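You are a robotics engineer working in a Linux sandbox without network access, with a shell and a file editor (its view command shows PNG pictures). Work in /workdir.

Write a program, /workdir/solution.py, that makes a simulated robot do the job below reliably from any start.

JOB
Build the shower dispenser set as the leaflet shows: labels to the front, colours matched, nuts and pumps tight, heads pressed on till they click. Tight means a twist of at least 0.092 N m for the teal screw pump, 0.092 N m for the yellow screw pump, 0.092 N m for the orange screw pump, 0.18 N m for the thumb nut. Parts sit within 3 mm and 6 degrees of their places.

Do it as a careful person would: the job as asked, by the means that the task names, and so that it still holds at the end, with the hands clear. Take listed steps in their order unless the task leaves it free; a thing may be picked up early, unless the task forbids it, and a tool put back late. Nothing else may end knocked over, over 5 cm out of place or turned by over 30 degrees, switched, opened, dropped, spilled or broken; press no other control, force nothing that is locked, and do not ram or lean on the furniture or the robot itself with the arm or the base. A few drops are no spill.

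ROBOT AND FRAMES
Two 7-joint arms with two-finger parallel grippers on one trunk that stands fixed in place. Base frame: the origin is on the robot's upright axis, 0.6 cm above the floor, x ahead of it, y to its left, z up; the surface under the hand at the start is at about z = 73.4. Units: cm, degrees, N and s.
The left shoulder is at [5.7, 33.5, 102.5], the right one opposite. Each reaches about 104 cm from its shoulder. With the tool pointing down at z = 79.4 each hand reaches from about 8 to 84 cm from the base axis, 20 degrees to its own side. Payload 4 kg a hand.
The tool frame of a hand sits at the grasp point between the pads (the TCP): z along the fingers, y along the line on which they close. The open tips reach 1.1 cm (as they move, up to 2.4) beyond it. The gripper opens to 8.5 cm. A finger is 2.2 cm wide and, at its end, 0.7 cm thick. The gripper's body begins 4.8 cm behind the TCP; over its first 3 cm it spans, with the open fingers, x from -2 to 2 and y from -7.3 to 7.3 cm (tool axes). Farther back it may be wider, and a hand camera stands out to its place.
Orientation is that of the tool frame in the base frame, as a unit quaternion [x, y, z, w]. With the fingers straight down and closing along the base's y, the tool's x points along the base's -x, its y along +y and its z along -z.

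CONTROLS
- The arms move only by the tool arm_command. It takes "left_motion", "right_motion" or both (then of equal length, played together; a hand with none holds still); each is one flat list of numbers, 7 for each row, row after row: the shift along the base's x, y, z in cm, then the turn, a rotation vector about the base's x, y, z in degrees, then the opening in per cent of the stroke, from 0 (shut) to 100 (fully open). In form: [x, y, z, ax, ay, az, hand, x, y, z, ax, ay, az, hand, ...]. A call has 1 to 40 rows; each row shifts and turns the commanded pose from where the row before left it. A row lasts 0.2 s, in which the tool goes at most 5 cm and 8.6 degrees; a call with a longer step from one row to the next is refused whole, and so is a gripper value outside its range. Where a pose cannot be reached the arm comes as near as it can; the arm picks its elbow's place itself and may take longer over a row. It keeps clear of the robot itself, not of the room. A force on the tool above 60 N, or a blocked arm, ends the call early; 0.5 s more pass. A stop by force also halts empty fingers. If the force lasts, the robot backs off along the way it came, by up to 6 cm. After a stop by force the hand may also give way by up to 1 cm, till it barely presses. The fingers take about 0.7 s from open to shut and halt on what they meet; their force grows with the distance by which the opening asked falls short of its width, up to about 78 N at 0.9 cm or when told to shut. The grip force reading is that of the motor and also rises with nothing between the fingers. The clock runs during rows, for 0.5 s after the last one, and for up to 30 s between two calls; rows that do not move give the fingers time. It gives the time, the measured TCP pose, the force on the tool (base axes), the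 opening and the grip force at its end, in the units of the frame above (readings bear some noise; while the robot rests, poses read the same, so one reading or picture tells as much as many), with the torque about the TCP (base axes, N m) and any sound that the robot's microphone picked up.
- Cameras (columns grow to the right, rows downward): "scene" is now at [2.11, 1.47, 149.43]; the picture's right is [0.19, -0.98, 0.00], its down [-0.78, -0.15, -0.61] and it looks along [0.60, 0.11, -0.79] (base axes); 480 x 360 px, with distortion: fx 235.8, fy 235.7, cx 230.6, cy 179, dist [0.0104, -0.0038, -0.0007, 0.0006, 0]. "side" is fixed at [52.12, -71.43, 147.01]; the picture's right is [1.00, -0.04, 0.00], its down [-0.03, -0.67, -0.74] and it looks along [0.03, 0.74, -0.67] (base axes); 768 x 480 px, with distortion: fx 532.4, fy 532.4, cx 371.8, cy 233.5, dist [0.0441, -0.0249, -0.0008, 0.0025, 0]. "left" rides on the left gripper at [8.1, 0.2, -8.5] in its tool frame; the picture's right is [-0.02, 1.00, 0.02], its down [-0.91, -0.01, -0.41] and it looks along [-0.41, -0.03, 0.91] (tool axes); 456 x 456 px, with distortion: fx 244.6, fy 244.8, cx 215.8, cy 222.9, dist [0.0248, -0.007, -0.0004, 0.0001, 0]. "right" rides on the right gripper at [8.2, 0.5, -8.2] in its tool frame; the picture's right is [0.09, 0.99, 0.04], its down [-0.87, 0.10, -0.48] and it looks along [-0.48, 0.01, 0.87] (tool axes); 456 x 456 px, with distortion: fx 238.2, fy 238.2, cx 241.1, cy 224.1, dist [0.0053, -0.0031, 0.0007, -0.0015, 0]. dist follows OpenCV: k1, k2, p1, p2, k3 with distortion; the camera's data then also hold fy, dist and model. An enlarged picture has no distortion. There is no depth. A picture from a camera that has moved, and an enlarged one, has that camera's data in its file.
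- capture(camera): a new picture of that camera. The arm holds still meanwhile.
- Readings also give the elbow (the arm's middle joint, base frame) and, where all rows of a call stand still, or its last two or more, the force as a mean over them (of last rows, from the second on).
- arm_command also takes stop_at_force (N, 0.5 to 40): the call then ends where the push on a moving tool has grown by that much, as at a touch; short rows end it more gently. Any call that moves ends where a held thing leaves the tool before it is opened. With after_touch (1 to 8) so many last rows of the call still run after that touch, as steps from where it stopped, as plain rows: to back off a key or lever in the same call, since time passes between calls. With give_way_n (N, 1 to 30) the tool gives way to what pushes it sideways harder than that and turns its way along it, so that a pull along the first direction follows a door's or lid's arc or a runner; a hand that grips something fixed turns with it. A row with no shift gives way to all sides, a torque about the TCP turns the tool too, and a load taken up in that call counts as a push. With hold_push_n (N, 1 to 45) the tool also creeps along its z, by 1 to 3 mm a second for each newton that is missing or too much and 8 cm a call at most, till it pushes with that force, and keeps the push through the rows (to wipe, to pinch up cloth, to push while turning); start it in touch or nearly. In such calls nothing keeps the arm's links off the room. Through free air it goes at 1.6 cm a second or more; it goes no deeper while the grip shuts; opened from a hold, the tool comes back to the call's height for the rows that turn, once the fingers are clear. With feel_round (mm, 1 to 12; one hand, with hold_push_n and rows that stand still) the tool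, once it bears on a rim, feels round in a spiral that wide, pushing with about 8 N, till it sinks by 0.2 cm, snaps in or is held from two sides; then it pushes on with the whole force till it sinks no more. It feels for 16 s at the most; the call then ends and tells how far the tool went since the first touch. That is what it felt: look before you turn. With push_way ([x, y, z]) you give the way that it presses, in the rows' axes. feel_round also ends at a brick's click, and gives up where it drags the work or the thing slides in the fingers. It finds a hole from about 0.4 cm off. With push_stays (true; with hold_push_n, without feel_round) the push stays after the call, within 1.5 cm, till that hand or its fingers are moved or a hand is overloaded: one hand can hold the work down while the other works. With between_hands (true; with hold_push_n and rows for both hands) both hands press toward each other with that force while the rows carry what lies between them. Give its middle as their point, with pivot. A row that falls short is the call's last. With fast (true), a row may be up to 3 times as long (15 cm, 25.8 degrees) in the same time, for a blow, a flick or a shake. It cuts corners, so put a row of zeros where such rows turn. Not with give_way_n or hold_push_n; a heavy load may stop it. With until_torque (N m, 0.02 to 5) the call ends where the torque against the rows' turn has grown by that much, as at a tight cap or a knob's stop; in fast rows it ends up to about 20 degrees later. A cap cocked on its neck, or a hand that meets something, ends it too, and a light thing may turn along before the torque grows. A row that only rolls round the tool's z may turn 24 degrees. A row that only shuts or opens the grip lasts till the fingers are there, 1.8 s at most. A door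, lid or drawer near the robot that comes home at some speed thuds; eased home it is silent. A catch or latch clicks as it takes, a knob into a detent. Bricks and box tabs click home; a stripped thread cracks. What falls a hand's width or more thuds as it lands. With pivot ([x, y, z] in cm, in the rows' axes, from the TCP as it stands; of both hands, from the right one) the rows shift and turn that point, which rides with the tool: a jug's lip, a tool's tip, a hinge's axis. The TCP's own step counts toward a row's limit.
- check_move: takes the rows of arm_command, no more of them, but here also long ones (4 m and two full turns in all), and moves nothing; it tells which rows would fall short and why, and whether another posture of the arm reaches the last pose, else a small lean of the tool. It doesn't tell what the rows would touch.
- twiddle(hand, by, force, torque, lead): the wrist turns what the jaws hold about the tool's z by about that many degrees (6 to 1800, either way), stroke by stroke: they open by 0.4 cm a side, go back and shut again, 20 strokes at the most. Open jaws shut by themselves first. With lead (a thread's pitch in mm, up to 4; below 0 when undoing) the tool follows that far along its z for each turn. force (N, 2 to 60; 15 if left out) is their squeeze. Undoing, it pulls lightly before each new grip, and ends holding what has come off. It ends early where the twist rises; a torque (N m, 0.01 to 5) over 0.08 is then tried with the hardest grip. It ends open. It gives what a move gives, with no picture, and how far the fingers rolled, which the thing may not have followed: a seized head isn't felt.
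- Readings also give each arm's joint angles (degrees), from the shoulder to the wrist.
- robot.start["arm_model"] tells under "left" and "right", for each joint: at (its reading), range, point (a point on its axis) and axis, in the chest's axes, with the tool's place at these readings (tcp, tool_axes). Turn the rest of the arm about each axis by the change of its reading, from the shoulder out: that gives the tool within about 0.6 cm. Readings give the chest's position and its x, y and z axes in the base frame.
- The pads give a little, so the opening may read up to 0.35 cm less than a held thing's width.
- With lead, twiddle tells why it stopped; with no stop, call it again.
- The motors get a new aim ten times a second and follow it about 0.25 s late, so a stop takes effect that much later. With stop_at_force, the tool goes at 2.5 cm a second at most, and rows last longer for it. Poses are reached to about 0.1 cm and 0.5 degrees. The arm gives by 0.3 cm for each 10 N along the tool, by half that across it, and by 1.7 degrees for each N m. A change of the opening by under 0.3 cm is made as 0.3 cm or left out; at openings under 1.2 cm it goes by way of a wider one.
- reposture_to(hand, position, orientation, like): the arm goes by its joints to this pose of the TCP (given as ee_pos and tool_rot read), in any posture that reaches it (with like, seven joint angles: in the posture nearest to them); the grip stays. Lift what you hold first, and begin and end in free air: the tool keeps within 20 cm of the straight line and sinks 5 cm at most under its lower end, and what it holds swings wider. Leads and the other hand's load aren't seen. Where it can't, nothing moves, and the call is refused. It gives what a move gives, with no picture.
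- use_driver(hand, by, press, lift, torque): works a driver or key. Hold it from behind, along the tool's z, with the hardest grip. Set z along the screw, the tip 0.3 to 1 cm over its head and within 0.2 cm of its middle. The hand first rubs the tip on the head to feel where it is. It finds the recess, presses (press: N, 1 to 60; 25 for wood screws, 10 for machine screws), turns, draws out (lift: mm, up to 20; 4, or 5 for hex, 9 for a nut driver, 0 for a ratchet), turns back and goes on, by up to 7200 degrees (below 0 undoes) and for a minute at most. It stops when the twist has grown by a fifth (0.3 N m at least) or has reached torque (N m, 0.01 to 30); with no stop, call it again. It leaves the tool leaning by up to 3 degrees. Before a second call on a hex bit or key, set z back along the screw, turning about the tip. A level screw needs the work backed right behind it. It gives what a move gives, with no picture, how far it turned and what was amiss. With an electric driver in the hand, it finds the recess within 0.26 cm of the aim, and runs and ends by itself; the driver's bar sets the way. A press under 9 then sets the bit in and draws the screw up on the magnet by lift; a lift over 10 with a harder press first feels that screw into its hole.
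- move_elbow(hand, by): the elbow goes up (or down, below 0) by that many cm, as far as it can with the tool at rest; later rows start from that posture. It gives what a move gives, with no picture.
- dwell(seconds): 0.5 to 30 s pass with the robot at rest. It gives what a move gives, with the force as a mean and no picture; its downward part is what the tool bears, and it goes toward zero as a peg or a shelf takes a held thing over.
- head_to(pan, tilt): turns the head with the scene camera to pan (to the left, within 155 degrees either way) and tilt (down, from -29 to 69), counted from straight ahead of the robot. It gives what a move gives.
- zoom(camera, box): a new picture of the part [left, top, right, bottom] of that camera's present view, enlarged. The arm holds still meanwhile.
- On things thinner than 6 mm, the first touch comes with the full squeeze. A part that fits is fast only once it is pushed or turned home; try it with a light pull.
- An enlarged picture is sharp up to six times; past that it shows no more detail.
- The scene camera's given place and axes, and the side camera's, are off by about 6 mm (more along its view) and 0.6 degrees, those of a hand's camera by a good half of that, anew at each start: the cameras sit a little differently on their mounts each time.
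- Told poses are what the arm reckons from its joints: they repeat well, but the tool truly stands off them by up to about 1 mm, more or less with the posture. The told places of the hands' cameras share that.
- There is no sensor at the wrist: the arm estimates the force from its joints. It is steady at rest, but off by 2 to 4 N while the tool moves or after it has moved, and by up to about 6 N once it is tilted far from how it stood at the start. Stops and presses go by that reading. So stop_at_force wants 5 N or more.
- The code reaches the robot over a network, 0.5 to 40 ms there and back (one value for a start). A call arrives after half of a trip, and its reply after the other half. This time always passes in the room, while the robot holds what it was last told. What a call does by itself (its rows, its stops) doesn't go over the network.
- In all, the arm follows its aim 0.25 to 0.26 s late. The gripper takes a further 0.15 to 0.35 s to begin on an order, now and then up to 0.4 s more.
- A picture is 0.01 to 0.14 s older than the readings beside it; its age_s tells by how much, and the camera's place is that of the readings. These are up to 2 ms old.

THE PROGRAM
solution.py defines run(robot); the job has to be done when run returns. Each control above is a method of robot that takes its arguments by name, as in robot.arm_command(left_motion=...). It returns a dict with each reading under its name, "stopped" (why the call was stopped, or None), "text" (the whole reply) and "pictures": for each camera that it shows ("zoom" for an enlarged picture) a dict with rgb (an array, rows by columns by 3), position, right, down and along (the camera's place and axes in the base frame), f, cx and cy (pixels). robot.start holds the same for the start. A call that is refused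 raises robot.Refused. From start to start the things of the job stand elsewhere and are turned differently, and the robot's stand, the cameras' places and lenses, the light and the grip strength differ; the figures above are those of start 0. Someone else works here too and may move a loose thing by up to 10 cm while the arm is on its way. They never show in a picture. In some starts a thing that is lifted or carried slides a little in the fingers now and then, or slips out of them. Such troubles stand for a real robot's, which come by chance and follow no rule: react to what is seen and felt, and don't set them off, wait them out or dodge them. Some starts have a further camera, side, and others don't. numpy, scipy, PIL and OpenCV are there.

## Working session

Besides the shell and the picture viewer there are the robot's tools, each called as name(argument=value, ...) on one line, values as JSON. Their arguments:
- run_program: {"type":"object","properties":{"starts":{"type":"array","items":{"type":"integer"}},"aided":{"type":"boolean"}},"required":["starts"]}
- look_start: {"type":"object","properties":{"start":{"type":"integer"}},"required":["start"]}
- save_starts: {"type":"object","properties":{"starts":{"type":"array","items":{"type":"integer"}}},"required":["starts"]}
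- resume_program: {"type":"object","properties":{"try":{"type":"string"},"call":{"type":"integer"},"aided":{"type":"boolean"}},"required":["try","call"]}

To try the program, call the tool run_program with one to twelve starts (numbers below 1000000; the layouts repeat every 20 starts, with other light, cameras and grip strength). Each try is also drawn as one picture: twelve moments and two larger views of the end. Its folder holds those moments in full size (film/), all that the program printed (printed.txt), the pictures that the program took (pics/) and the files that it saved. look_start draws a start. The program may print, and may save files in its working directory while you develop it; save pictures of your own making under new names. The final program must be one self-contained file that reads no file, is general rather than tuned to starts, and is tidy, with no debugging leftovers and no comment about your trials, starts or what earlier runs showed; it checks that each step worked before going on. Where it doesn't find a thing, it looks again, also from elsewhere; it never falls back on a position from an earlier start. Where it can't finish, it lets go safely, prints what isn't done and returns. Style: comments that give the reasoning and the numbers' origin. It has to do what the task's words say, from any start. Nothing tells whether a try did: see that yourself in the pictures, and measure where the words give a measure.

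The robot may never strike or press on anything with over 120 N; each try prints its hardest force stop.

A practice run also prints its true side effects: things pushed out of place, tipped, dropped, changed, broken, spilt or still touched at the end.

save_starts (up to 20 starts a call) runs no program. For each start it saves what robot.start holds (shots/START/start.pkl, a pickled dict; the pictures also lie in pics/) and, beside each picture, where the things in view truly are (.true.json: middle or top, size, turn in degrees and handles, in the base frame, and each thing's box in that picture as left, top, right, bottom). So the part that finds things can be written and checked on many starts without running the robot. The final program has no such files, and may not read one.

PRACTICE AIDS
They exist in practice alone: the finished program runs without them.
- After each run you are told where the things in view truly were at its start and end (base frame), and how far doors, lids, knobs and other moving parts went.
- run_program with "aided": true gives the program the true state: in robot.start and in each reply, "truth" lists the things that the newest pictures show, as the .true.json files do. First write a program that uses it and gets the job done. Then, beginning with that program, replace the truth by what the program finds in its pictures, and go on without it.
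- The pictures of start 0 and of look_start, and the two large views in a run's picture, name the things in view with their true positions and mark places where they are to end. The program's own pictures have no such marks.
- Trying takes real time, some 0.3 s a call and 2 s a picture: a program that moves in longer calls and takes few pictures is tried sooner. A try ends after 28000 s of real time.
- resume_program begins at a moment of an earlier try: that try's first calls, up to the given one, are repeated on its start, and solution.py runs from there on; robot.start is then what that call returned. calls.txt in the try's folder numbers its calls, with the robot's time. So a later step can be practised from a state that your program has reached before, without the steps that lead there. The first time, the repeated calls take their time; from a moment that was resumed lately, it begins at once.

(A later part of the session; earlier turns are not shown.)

```bash
cd /workdir; grep -n "SETBACK" runs/044_start207/log.txt | head -1 | cut -d: -f1 | xargs -I{} sh -c 'sed -n "$(({}-10)),$(({}+22))p" runs/044_start207/log.txt' | cut -c1-200
```

```text
   lower True [-0.03  0.01 -0.01  0.04  0.12 -0.  ] [-1.1  1.5  3.2]
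screw right 60 lean 23 proud 0.57 brace 22/0,0
   fit080 look q=0.58 d [-0.  -0.1  0.   0.   0.   0. ] at [71.56 13.2  84.42] yaw -10.9 size 0.967 0.1s
 tw 60:-4 | total 60 e0.07 tw 60:2 | total 121 e0.06 tw 60:-2 | total 181 e0.07 tw 60:6 | total 241 e0.09 tw 60:0 | total 301 e0.09 tw 60:8 | total 361 e0.10 tw 60:7 | total 421 e0.10 tw 60:0 | total 
   fit081 refit_stand q=0.61 d [-0.06 -0.18  0.    0.    0.   -0.75] at [65.44 22.29 73.75] yaw -71.6 size 0.967 0.4s
   fit082 check q=0.64 d [ 0.19  0.05  0.43  0.41 -3.13  0.  ] at [71.58 13.08 84.29] yaw -11.6 size 0.967 0.2s
check second thumb nut False [0.01 0.2  0.43] yaw 60 tilt 3
   fit083 refit_stand q=0.61 d [ 0.  0.  0.  0.  0. -0.] at [65.44 22.29 73.75] yaw -71.6 size 0.967 0.6s
   fit084 check q=0.64 d [ 0.19  0.05  0.43  0.34 -3.   -0.  ] at [71.57 13.08 84.29] yaw -11.6 size 0.967 0.2s
check second thumb nut False [0.01 0.2  0.43] yaw 60 tilt 3
SETBACK   File "solution.py", line 2666, in _install     try: _inst(self,part,place)          ~~~~~^^^^^^^^^^^^^^^^^   File "solution.py", line 2454, in install     self.check(arm or next(self.go_roun
== saved sb1 call 595 t 939.6
second thumb nut: it does not sit right
   fit085 refit_stand q=0.62 d [-1.5   1.19  0.    0.    0.   -0.44] at [65.47 22.34 73.75] yaw -71.6 size 0.967 0.7s
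survey fit086 ('teal', 'yellow', 'orange') missing [] doubtful ['carton', 'second thumb nut']
second thumb nut(1) 0.42; best 0.47; inspect fit087 second thumb nut [71.42 13.15 83.86] yaw -77 tilt 2
screw right 80 lean 23 proud 0.00 brace 22/15,0
   fit088 look q=0.55 d [ 0.11 -0.04  0.    0.    0.    0.  ] at [71.52 13.04 83.86] yaw -71.6 size 0.967 0.1s
 tw 19  H 52 | total 17 e0.050 4  NIP 0.49
   fit089 refit_stand q=0.64 d [ 0.04 -0.06  0.    0.    0.   -0.06] at [65.5  22.28 73.75] yaw -71.7 size 0.967 0.4s
   fit090 check q=0.75 d [ 0.09  0.07  0.26  0.74 -0.03  0.  ] at [71.53 13.09 84.12] yaw -71.7 size 0.967 0.2s
check second thumb nut True [-0.04  0.11  0.26] yaw 0 tilt 1
== saved second_thumb_nut call 644 t 1020.0
plan teal pump right cost 5.0 w 2.8 lean 37  to [66.2  28.82 83.93] yaw -12 tilt 0
   fit091 look q=0.61 d [0.1  0.27 0.   0.   0.   0.  ] at [ 72.38 -25.83  83.29] yaw 0.0 size 0.967 0.1s
   fit092 look q=0.62 d [ 0.01 -0.    0.    0.    0.    0.  ] at [ 72.39 -25.83  83.29] yaw 0.0 size 0.967 0.1s
   route [(71, -26, 21), (50, 0, 22), (65, 28, 23)]
   fit093 see_load q=0.57 d [-0.05  0.06  0.06 -0.15 -0.29  0.  ] at [-0.11 -0.   -1.36] yaw 120.2 size 0.967 0.1s
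   fit094 <genexpr> q=0.58 d [-0.    0.    0.04  0.   -0.04  0.  ] at [-0.11 -0.   -1.32] yaw 120.2 size 0.967 0.1s
   fit095 <genexpr> q=0.58 d [-0.    0.    0.04 -0.01 -0.04 -0.  ] at [-0.11 -0.   -1.32] yaw 120.2 size 0.967 0.1s
   fit096 see_stand q=0.55 d [-0.07 -0.01  0.    0.    0.    0.  ] at [65.44 22.27 73.75] yaw -71.7 size 0.967 0.3s
   fit097 see_stand q=0.58 d [-0.14  0.01  0.    0.    0.   -0.43] at [65.37 22.29 73.75] yaw -72.1 size 0.967 0.6s
   #667 t=1061 arm_command {'stop_at_force': 6} r [65.45, 28.06, 87.49] F [-0.6, -0.1, 1.3] M [0.07, -0.24, -0.07] w 2.76 61.2 stopped in row 18 (right hand): force
```

```bash
cd /workdir && ls && wc -l src/*.py && cat mk
```

```text
cols.pkl
dev
ed.py
env.py
fits.py
lg
lg2
lowers.py
mk
mont.py
pics
replay.py
replay2.py
runs
sb
sc.py
shots
solution.py
src
src_before_press
start0
t10.py
t11.py
t12.py
t13.py
t14.py
t15.py
t16.py
t17.py
t18.py
t19.py
t2.py
t20.py
t21.py
t22.py
t23.py
t24.py
t25.py
t26.py
t27.py
t28.py
t29.py
t3.py
t30.py
t31.py
t32.py
t33.py
t34.py
t35.py
t36.py
t37.py
t38.py
t39.py
t4.py
t40.py
t41.py
t5.py
t6.py
t7.py
t8.py
t9.py
tt.py
   158 src/a_core.py
   311 src/b_arm.py
   399 src/c_edges.py
   246 src/d_shapes.py
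   124 src/e_find.py
   426 src/f_plan.py
   413 src/g_look.py
   455 src/h_job.py
  2532 total
#!/bin/sh
cd /workdir; if [ -z "$1" ]; then cat src/*.py > solution.py; else cat src/*.py dev/common.py dev/aid.py dev/log.py dev/$1.py > solution.py; fi; python -c "import solution"
```

```bash
cd /workdir && cat src/h_job.py
```

```text
# ---------------------------------------------------------------- the job

NIP = 14            # degrees at the end of a stroke that are kept for trying whether a screw part is tight
FIRM_PUSH = 44      # N: a push fit takes up to about 36, and the reading may be 6 off


class Job(Lookout):
    """Takes the parts and builds them in."""

    def __init__(self, robot):
        super().__init__(robot)
        self.last_seen = self.arms[0].pose.p        # where the search for a lost part begins

    def take_hold(self, part, grasp):
        """Grip the part, looking at it from high up and again just over it: it may have been moved meanwhile."""
        bench, arm = self.bench, grasp.arm
        hold, part.tried = part.body.pose.inv() @ grasp.tool, (*part.tried, grasp.tool)
        self.travel(arm, bench.cruising(arm, grasp.tool))
        if arm.opening < STROKE:
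            arm.grip(STROKE)
        self.look(arm, part, 2.0, 12)
        tool = part.body.pose @ hold
        over = part.body.corners[:, 2].max() + 0.4 - lowest_tip(tool, grasp.width)
        arm.move(arm.drawn_in(tool.raised(over + 0.5)))
        self.look(arm, part, 0.5, 3)
        tool = bench.off_floor(part.body.pose @ hold, grasp.width, part.body)
        arm.grip(grasp.width + grasp.spare)
        arm.settle(arm.drawn_in(tool.raised(over)), 0.1)
        # The force reading drifts while the arm moves, so a first stop may be a false one.
        if not (arm.feel_to(tool, 0.5) or arm.feel_to(tool, 0.2)):
            if arm.pose.p[2] - tool.p[2] > 0.35:        # nearer than that, the tips have only touched the table
                raise Setback("a finger met something on the way down")
            tool = tool.at_height(arm.pose.p[2] + 0.1)
        arm.settle(tool, 0.06)
        # They close in two steps, because fingers that shut on nothing would reach down into the table.
        for opening in (grasp.width - 0.6, 0):
            arm.grip(opening)
            if abs(arm.width - grasp.width) > min(0.3, 0.7 * grasp.width):      # the pads give by about that much
                raise Setback("the fingers did not close on it squarely")
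        arm.load, arm.source, part.body = part.body.at(arm.pose.inv() @ part.body.pose), part.body.pose, None

    def pick(self, part, grasp):
        arm = grasp.arm
        self.take_hold(part, grasp)
        if not arm.feel_to(arm.pose.raised(part.kind.lift_at(arm.source)), 0.5, 15):
            self.let_go(arm, part)
            raise Setback("it did not come up")

    def see_load(self, arm, kind):
        """See how the part sits in the fingers now. Returns whether it was seen."""
        # The fit is made in a frame between the pads, with y along the closing line and z along the part's axis.
        frame = Pose([0, 0, 1.5], turn([0, bearing(arm.load.pose.R[[2, 0], 2]), 0]))
        view = self.view_of(arm, arm.load, arm.pose(arm.load.around(0.8)))
        views, load = [view.within(view.tool @ frame)], arm.load.at(frame.inv() @ arm.load.pose)
        # Flat sides lie square on the pads, but what is held by a round neck or body can spin.
        spin = 20 if kind in (HEAD, FLASK) and arm.width < 3 else 2 * bool(kind.period)
        still, share = align(load, views, [0.2, 0.2, 0.05, 1, 2, spin, 0], np.zeros(3))
        # It can slide two ways between the pads, and pitch. One picture tells that poorly, so it has to be evident.
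        slid, slid_share = best_of(align(still, views, [far, 0.1, far, 1, 16 * far, spin, 0], np.zeros(3))
                                   for far in (0.5, 1.3))
        if max(share, slid_share) > 0.3:
            arm.load = load.at(frame @ (slid if slid_share > share + 0.05 else still).pose)
        return max(share, slid_share) > 0.3

    def see_stand(self, arm, kind, seat):
        """See exactly where the stand is from the hand that is about to put something into it.

        The parts in it have some play; an enlarged view of the seat makes the one that matters count the most.
        """
        stand, radius = self.bench.stand, abs(kind.shape.corners[:, 0]).max() + 1.5
        near_seat = stand(seat.p + lattice((-radius, radius), (-radius, radius), (-1.5, 1.5)))
        views = [self.view_of(arm, stand), self.view_of(arm, stand, near_seat)]
        still, share = align(stand, views, [0.3, 0.3, 0, 0, 0, 0, 0])
        moved, moved_share = align(stand, views, [2, 2, 0, 0, 0, 8, 0], stand(seat.p))
        if max(share, moved_share) < 0.3:
            raise Setback("the stand has moved")
        self.bench.stand = moved if moved_share > share + 0.06 else still

    def seat_pose(self, seat):
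        """A seat, which is given in the stand's model, in the base frame."""
        stand = self.bench.stand
        return Pose(stand(seat.p), stand.pose.R @ seat.R)

    def let_go(self, arm, part, by=0.9):
        """Open by a little only, since other parts are close; but past 1.2 cm, under which the jaws overshoot."""
        part.body, arm.load = arm.load.at(arm.pose @ arm.load.pose), None
        arm.grip(max(arm.width + by, 1.3))

    def withdraw(self, arm, body):
        """Lift the open fingers clear of the body."""
        rise = body.corners[:, 2].max() + 1.2 - lowest_tip(arm.pose, arm.width)
        arm.feel_to(arm.drawn_in(arm.pose.raised(rise)), 0.5, 15)

    def set_down(self, arm, part, place):
        """Put the load down on the table, in this pose."""
        def aim():
            return self.bench.off_floor(place @ arm.load.pose.inv(), arm.width, arm.load.at(place))

        lift = part.kind.lift_at(place)
        self.travel(arm, aim().raised(lift + 1))
        self.see_load(arm, part.kind)
        arm.move(aim().raised(lift - 0.5), step=1)
        arm.settle(aim().raised(lift - 0.5))
        arm.feel_to(aim().raised(0.05), 0.15, 8)
        self.let_go(arm, part, 1.5)
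        self.withdraw(arm, part.body)
        part.body = part.body.at(place)

    def put_back(self, arm, part):
        """Set the load down where it came from or, if that has failed, at the easiest free place."""
        bench, (place, arm.source) = self.bench, (arm.source, None)

        def is_clear(pose):
            return bench.room(pose(arm.load(arm.load.shape.samples[:, :3]))).min() > 0.3

        # It has to come straight up out of whatever it is in; if it doesn't, it is left there.
        rise = next(by for by in itertools.count() if is_clear(arm.pose.raised(by)))
        if rise:
            arm.feel_to(arm.pose.raised(rise + 0.5), 0.5, 20)
        if not is_clear(arm.pose):
            return self.let_go(arm, part)
        if place is None:
            places = bench.free_places(part, arm.load.at(arm.pose @ arm.load.pose), int(part.kind is PUMP))
            place = min(places, key=lambda place: strain(arm, place @ arm.load.pose.inv(), 3))
        self.set_down(arm, part, place)

    def fetch(self, part, seats):
        """Take up the part so that it can go into one of the seats, setting it down on the way if need be."""
        bench, kind = self.bench, part.kind
        for _ in range(6):
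            level, goals = upset(part.body.pose) * (kind is not PUMP), [self.seat_pose(seat) for seat in seats]
            if level or (kind is FLASK and not self.read_label(part)):
                grasp = bench.plan_move(part, bench.free_places(part, part.body, max(level - 1, 0)), False)
            else:
                grasp = bench.plan_move(part, goals, True)
            self.pick(part, grasp)
            if grasp.goal in goals:
                return grasp.arm, seats[goals.index(grasp.goal)]
            self.set_down(grasp.arm, part, grasp.goal)
        raise Setback("it does not come to lie so that it can be put in")

    def aim(self, arm, seat):
        """The tool pose that has the load in its seat."""
        return self.seat_pose(seat) @ arm.load.pose.inv()

    def insert(self, arm, part, seat):
        """Carry the load to its seat, put it in and let go."""
        kind, above = part.kind, seat.raised(part.kind.entry + 0.4)
        self.travel(arm, self.aim(arm, above).raised(1.1))
        for _ in range(3):
            if not self.see_load(arm, kind):
                raise Setback("it has shifted too far in the fingers")
            self.see_stand(arm, kind, seat)
            arm.move(self.aim(arm, above), step=1)
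            arm.settle(self.aim(arm, above))
            if self.press_on(arm, part, seat) if kind is HEAD else self.lower(arm, kind, seat.raised(kind.drop)):
                proud = (arm.pose.p[2] - self.aim(arm, seat).p[2]) * bool(kind.lead)
                self.let_go(arm, part, 0.5 if kind is GRID else 0.9)
                part.body = part.body.at(self.seat_pose(seat).raised(proud))
                if kind is HEAD and not part.fast:
                    raise Setback("it has not clicked")
                return
            arm.feel_to(arm.pose.at_height(self.aim(arm, above).p[2] + 1.1), 0.5, 20)
        raise Setback("it does not go in")

    def lower(self, arm, kind, seat):
        """Feel the part down into its seat; on a rim, try a little to each side. Returns whether it is in."""
        # A pump's thin tube has plenty of room in the neck; only the last 1.6 cm have to be true.
        if kind is PUMP and arm.feel_to(self.aim(arm, seat).raised(1.8), 0.5):
            arm.settle(self.aim(arm, seat).raised(1.8))
        # The seats leave about 0.1 cm of play, and the aim is good to about as much.
        nudges = [Pose()] * 2 + [Pose(0.13 * heading(angle)) for angle in (0, 180, 120, 300, 240, 60)]
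        if kind is BAR:     # with one end on its stud, the other may miss by twice that
            nudges += [upright((0, 0, 0), yaw) for yaw in (0.5, -0.5, 1, -1)]
        for k, nudge in enumerate(nudges):
            if k == 1:
                self.see_load(arm, kind)
            aim = self.aim(arm, seat @ nudge)
            if k > 1:
                arm.settle(aim.at_height(arm.pose.p[2] + 0.2))
            # A screw part is set right down on its thread; a pump's may begin up to a lead higher.
            arm.feel_to(aim.raised(-0.3 if kind.lead else 0.03), 0.12, 9 if k else 6)
            if arm.pose.p[2] - aim.p[2] < (0.6 if kind is PUMP else 0.25):
                return True
        return False

    def press_on(self, arm, part, seat):
        """Press a head onto its stem till it clicks. Returns whether it has gone on, if only part of the way."""
        clicks = self.link.clicks
        arm.feel_to(self.aim(arm, seat), 0.1, 5)
        # Once it has clicked it turns only with the pump, so its spout has to point the right way first.
        self.see_load(arm, HEAD)
        aim, part.fast = self.aim(arm, seat), self.link.clicks > clicks
        if angle_between(aim, arm.pose, 360) > 3 or norm((aim.p - arm.pose.p)[:2]) > 0.25:
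            return part.fast
        asked, push, stopped = arm.pose.p, 0.0, None
        while not (part.fast or stopped) and push < FIRM_PUSH and asked[2] > aim.p[2] - 5:
            # The arm gives by 0.6 to 1.4 cm for each 10 N, the more the farther it reaches, and it lets up
            # when it has given by 3 cm. So just short of that, what is left of the push comes in one step.
            given = arm.pose.p[2] - asked[2]
            deeper = np.clip(given * (FIRM_PUSH / max(push, 1) - 1), 0.4, 2.2) if given > 2.5 else 0.4
            shift = np.r_[aim.p[:2] - arm.pose.p[:2], -deeper]
            stopped = arm.send([np.r_[shift, 0, 0, 0]])["stopped"]
            asked, push, part.fast = asked + shift, arm.reading("contact_force")[2], self.link.clicks > clicks
        if not stopped:
            arm.send([np.r_[arm.pose.p - asked, 0, 0, 0] / 5] * 5)      # ease off, so as not to spring on opening
        return part.fast or arm.pose.p[2] - aim.p[2] < HEAD.entry - 0.15

    def press_again(self, part, seat):
        """Grip a head that sticks part of the way on, and press it once more. Returns the arm that did it."""
        grasp = self.bench.plan(part, part.body.pose, [self.seat_pose(seat)], True)
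        if grasp is None:
            raise Setback("neither arm can get at it")
        self.take_hold(part, grasp)
        self.press_on(grasp.arm, part, seat)
        self.let_go(grasp.arm, part)
        return grasp.arm

    def screw(self, part, seat, at_hand):
        """Turn the part home, while the other hand keeps the light stand from turning. Returns the arm that did it."""
        proud = max(0, part.body.pose.p[2] - seat.p[2])
        grasp, stroke, brace = self.bench.plan_screwing(part, proud, at_hand)
        arm, helper, part.tried = grasp.arm, brace.arm, (*part.tried, brace.way[-1])
        if arm is at_hand and min(arm.pose.tilt, grasp.tool.tilt) > 177:        # it only has to roll round the part
            arm.move(grasp.tool)
        else:
            if at_hand:
                self.withdraw(at_hand, part.body)
            self.travel(arm, arm.drawn_in(grasp.tool.at_height(part.body.corners[:, 2].max() + 3.2)))
            arm.grip(STROKE)
            believed = part.body.pose.p
            self.look(arm, part, 0.4, 0, max(0, proud - part.kind.drop))      # it may have sunk when it was let go
            grasp.tool = grasp.tool.moved(part.body.pose.p - believed)
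            proud = max(0, part.body.pose.p[2] - seat.p[2])
            arm.grip(grasp.width + 1.2)
            arm.slip_to(grasp.tool)
        clear, beside, against = brace.way
        helper.grip(STROKE)
        self.cruise(helper, clear)
        helper.slip_to(beside)
        helper.settle(against, 0.06)
        self.turn_home(part, grasp, stroke, proud)
        helper.move(beside, clear, step=1)
        self.park(helper)
        return arm

    def turn_home(self, part, grasp, stroke, proud):
        """Screw the part, which stands `proud` over its seat, down in strokes, till it is surely tight."""
        arm, lead, twists = grasp.arm, part.kind.lead * part.body.size, [0.0]
        lowest, home = grasp.tool.raised(-proud), part.body.pose.raised(-proud)
        axis = grasp.tool.inv()(part.body(part.kind.holds[0].point))
        tight = max(part.kind.tight, 0.14)      # less can't be told from a part that turns freely
        to_go = 360 * proud / lead + 1000       # the thread may need up to two turns to catch
        doubt = 0.15 + max(0, proud - part.kind.drop)       # of its height: within that it may be home at any moment
        while to_go > 0:
            arm.settle(lowest.raised(proud), 0.06, 2)
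            went, far = 0.0, proud > lead * stroke / 360 + doubt
            if twists[-1] < tight:
                arm.grip(grasp.width - 0.35)        # about half the hardest grip is enough to run it down
                if far:
                    went = -arm.swivel(axis, -stroke, -lead * stroke / 360)
                else:
                    went = self.wind(arm, axis, stroke - NIP, lead, proud)
                proud = max(0, proud - lead * went / 360)
                part.body, part.fast = part.body.at(home.raised(proud)), True
            if far or (proud and went > stroke - 2 * NIP):
                arm.grip(grasp.width + 0.8)
            else:
                twists.append(self.nip_up(arm, axis, grasp.width))
            # One measurement is good to 0.07 N m: it has to be three times that over the mark, or come twice.
            if twists[-1] > tight + 0.2 or min(twists[-2:]) > tight:
                return
            arm.swivel(axis, went)
            to_go -= went + NIP
        raise Setback("it does not get tight")

    def wind(self, arm, axis, angle, lead, proud):
        """Turn in short steps till the twist rises, following the thread by `proud` at most. Returns the angle.

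        Between slipping pads the part would roll sideways and take the stand along. A stop by torque
        is no help: it turns the hand back a little, and so undoes the part.
        """
        went, twists = 0.0, [arm.twist] * 2
        while went < angle - 4 and twists[-1] < np.median(twists[-6:-1]) + 0.2:
            step = min(16, angle - went)
            went -= arm.swivel(axis, -step, -lead * step / 360 * (lead * went / 360 < proud))
            twists.append(arm.twist)
        return went

    def nip_up(self, arm, axis, width):
        """With the hardest grip turn on in small steps, let go and turn back. Returns the highest twist taken."""
        def twist_after(angle):
            arm.swivel(axis, angle)
            return arm.twist

        arm.grip(0)
        wound, went = [arm.twist], 0
        # A tight part takes 0.2 N m more for each degree. Far more than is asked might strip the thread.
        while went < NIP and wound[-1] < 0.5:
            step = 2 if wound[-1] < 0.25 else 1
            wound.append(twist_after(-step))
            went += step
        held = abs(arm.width - width) < 0.35
        arm.grip(width + 0.8)
        if not held:
            raise Setback("it has slid out from between the pads")
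        zero = np.mean([twist_after(went / 4 + wag) for wag in (1, -1, 1, -1)])
        # Each move puts the reading off anew, by 0.06 N m, so the highest of n is about 0.04 ln n too high.
        return max(wound) - 0.04 * np.log(len(wound)) - zero

    def sits(self, part, place, slack=0.0):
        """Whether the part is in its seat, within the job's 0.3 cm and 6 degrees, or at most `slack` above it."""
        seat, pose = self.seat_pose(Pose(place)), part.body.pose
        off = pose.p - seat.p
        return (norm(off[:2]) < 0.3 and -0.3 < off[2] < 0.28 + slack
                and angle_between(seat, pose, part.kind.period) < 6)

    def check(self, arm, part, place):
        """Look at the part and the stand from two sides, or from three if in doubt."""
        bench, seat = self.bench, self.bench.stand.pose.inv() @ part.body.pose
        seat.p = np.array(place)
        arm.move(bench.cruising(arm, arm.pose))
        arm.grip(STROKE)
        options = [pose for _, pose in self.viewpoints(part.body.pose.p, (12, 7, 2), [arm])]
        front = bench.stand.pose.R[:, 1] * -0.4 * (part.kind is FLASK)
        doubt = [0.4, 0.4, 0.6, 3, 3, 25 if part.kind is HEAD else 4 * bool(part.kind.period), 0]
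        wide, close = [], []

        def merit(pose):
            """A good viewpoint is well away from the earlier ones, in front of a label, and quick to reach."""
            eye = pose(arm.mount.p)
            apart = min(12, *(norm(eye - view.pose.p) for view in close))
            return apart + front @ eye - abs(arm.roll(pose) - arm.roll_now) / 100

        for _ in range(3):
            wide.append(self.view_of(arm, bench.stand, bench.stand.around(0.5)))
            close.append(self.view_of(arm, part.body, part.body.around(1.0)))
            if len(close) > 1:
                self.refit_stand(wide)
                part.body, share = align(part.body.at(self.seat_pose(seat)), close, doubt)
                if part.kind is FLASK:
                    votes = sum(self.label_votes(part, view) for view in close)
                    if votes[0] < -0.2 or votes[1:].max() > max(0.2, votes[0]):
                        raise Setback("its label is not at the front")
                if share > 0.35 and self.sits(part, place):
                    return
            if len(close) < 3 and options:
                self.travel(arm, max(options, key=merit))
        raise Setback("it does not sit right")

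    def install(self, part, place):
        """Do whatever is still needed for the part to sit at this place on the stand, and check it."""
        kind, arm = part.kind, None
        if part.body is None or part in self.doubtful:
            self.find(part, self.last_seen, self.seat_pose(Pose(place)))
        self.last_seen = part.body.pose.p
        # Pulling at a part that is fast would lift the whole stand.
        part.fast = part.fast and norm(part.body.pose.p - self.bench.stand(place)) < 1.5
        in_place = part.fast or self.sits(part, place, (kind.drop + kind.lead) * bool(kind.lead))
        if in_place and kind is FLASK:
            in_place = self.read_label(part) and abs(wrap(part.body.pose.yaw - self.bench.stand.pose.yaw)) < 45
        if kind is HEAD and not part.fast and self.sits(part, place, 0.45):
            arm = self.press_again(part, Pose(place))
        elif in_place:
            part.body = part.body.at(self.seat_pose(Pose(place)).at_height(part.body.pose.p[2]))
        else:
            period = 360 if kind is FLASK else kind.period or 30
            arm, seat = self.fetch(part, [upright(place, yaw) for yaw in range(0, 360, period)])
            self.insert(arm, part, seat)
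        self.last_seen = part.body.pose.p
        if kind.lead:
            arm = self.screw(part, self.seat_pose(Pose(place)), arm)
        if arm:
            self.withdraw(arm, part.body)
        self.check(arm or next(self.go_round(part.body.pose.p, (7, 12), np.zeros(3))), part, place)
        stand = self.bench.stand
        self.bench.stand = Body(stand.shape.holding(kind.shape, np.array(place)), stand.pose, stand.size)
        self.bench.things.remove(part)

    def steps(self):
        """The parts and their places on the stand, in the leaflet's order."""
        row = list(zip(self.order, (-PITCH, 0, PITCH)))
        return [("drip dish", (0, DISH_Y, PLATE)), ("bamboo grid", (0, DISH_Y, PLATE + DISH_FLOOR)),
                *((f"{colour} flask", (x, ROW_Y, PLATE)) for colour, x in row),
                ("lock bar", (0, ROW_Y, BAR_SEAT)),
                ("first thumb nut", (-POST_X, ROW_Y, BAR_SEAT + BAR_THICK)),
                ("second thumb nut", (POST_X, ROW_Y, BAR_SEAT + BAR_THICK)),
                *((f"{colour} pump", (x, ROW_Y, PUMP_SEAT)) for colour, x in row),
                *((f"{colour} head", (x, ROW_Y, HEAD_SEAT)) for colour, x in row)]

    def clear_hands(self, part):
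        """Put back what is held, and lift the open fingers out of whatever they are at."""
        for arm in self.arms:
            if arm.load is not None:
                self.put_back(arm, part)
            if arm.opening < min(arm.width + 0.3, STROKE):
                arm.grip(max(arm.width + 0.8, 1.3))
            if arm.pose.p[2] < self.bench.table + HEADROOM:
                ends = [arm.drawn_in(arm.pose.raised(3)), arm.pose.backed(3)]
                room = [self.bench.clearance(next(arm.legs([end], 0.7))[1:], arm.width).min() for end in ends]
                arm.feel_to(ends[np.argmax(room)], 0.5, 25)

    def persist(self, part, place):
        """Install the part; after a setback, take stock of the table and try again."""
        for attempt in range(8):
            try:
                if attempt:
                    self.clear_hands(part)
                    self.doubtful.add(part)
                    self.survey()
                return self.install(part, place)
            except Setback as setback:
                print(f"{part.name}: {setback}")
                if isinstance(setback, Slip):
                    self.last_seen = setback.place
        raise Setback(f"the {part.name} could not be fitted")

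    def get_ready(self):
        """Calibrate the cameras and find everything."""
        for _ in range(4):
            try:
                for arm in self.arms:
                    self.calibrate(arm)
                return self.survey()
            except Setback as setback:
                print(setback)
        raise Setback("the things could not be made out")

    def unfitted(self):
        names = [name for name, _ in self.steps()] if self.order else self.things
        return [thing for thing in map(self.things.get, names) if thing in self.bench.things and thing.kind.holds]

    def stand_back(self):
        """Put down what is still held, and take both hands away from the work."""
        for _ in range(3):
            try:
                self.clear_hands(next(iter(self.unfitted()), None))
                return self.park_both()
            except Setback as setback:
                print(setback)


def run(robot):
    job = Job(robot)
    try:
        job.get_ready()
        for name, place in job.steps():
            job.persist(job.things[name], place)
    except Exception as trouble:        # whatever it is, the hands must end safely
        print(f"Giving up: {trouble}")
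    job.stand_back()
    left = [part.name for part in job.unfitted()]
    print("Not fitted: " + ", ".join(left) if left else "The set is built.")
```

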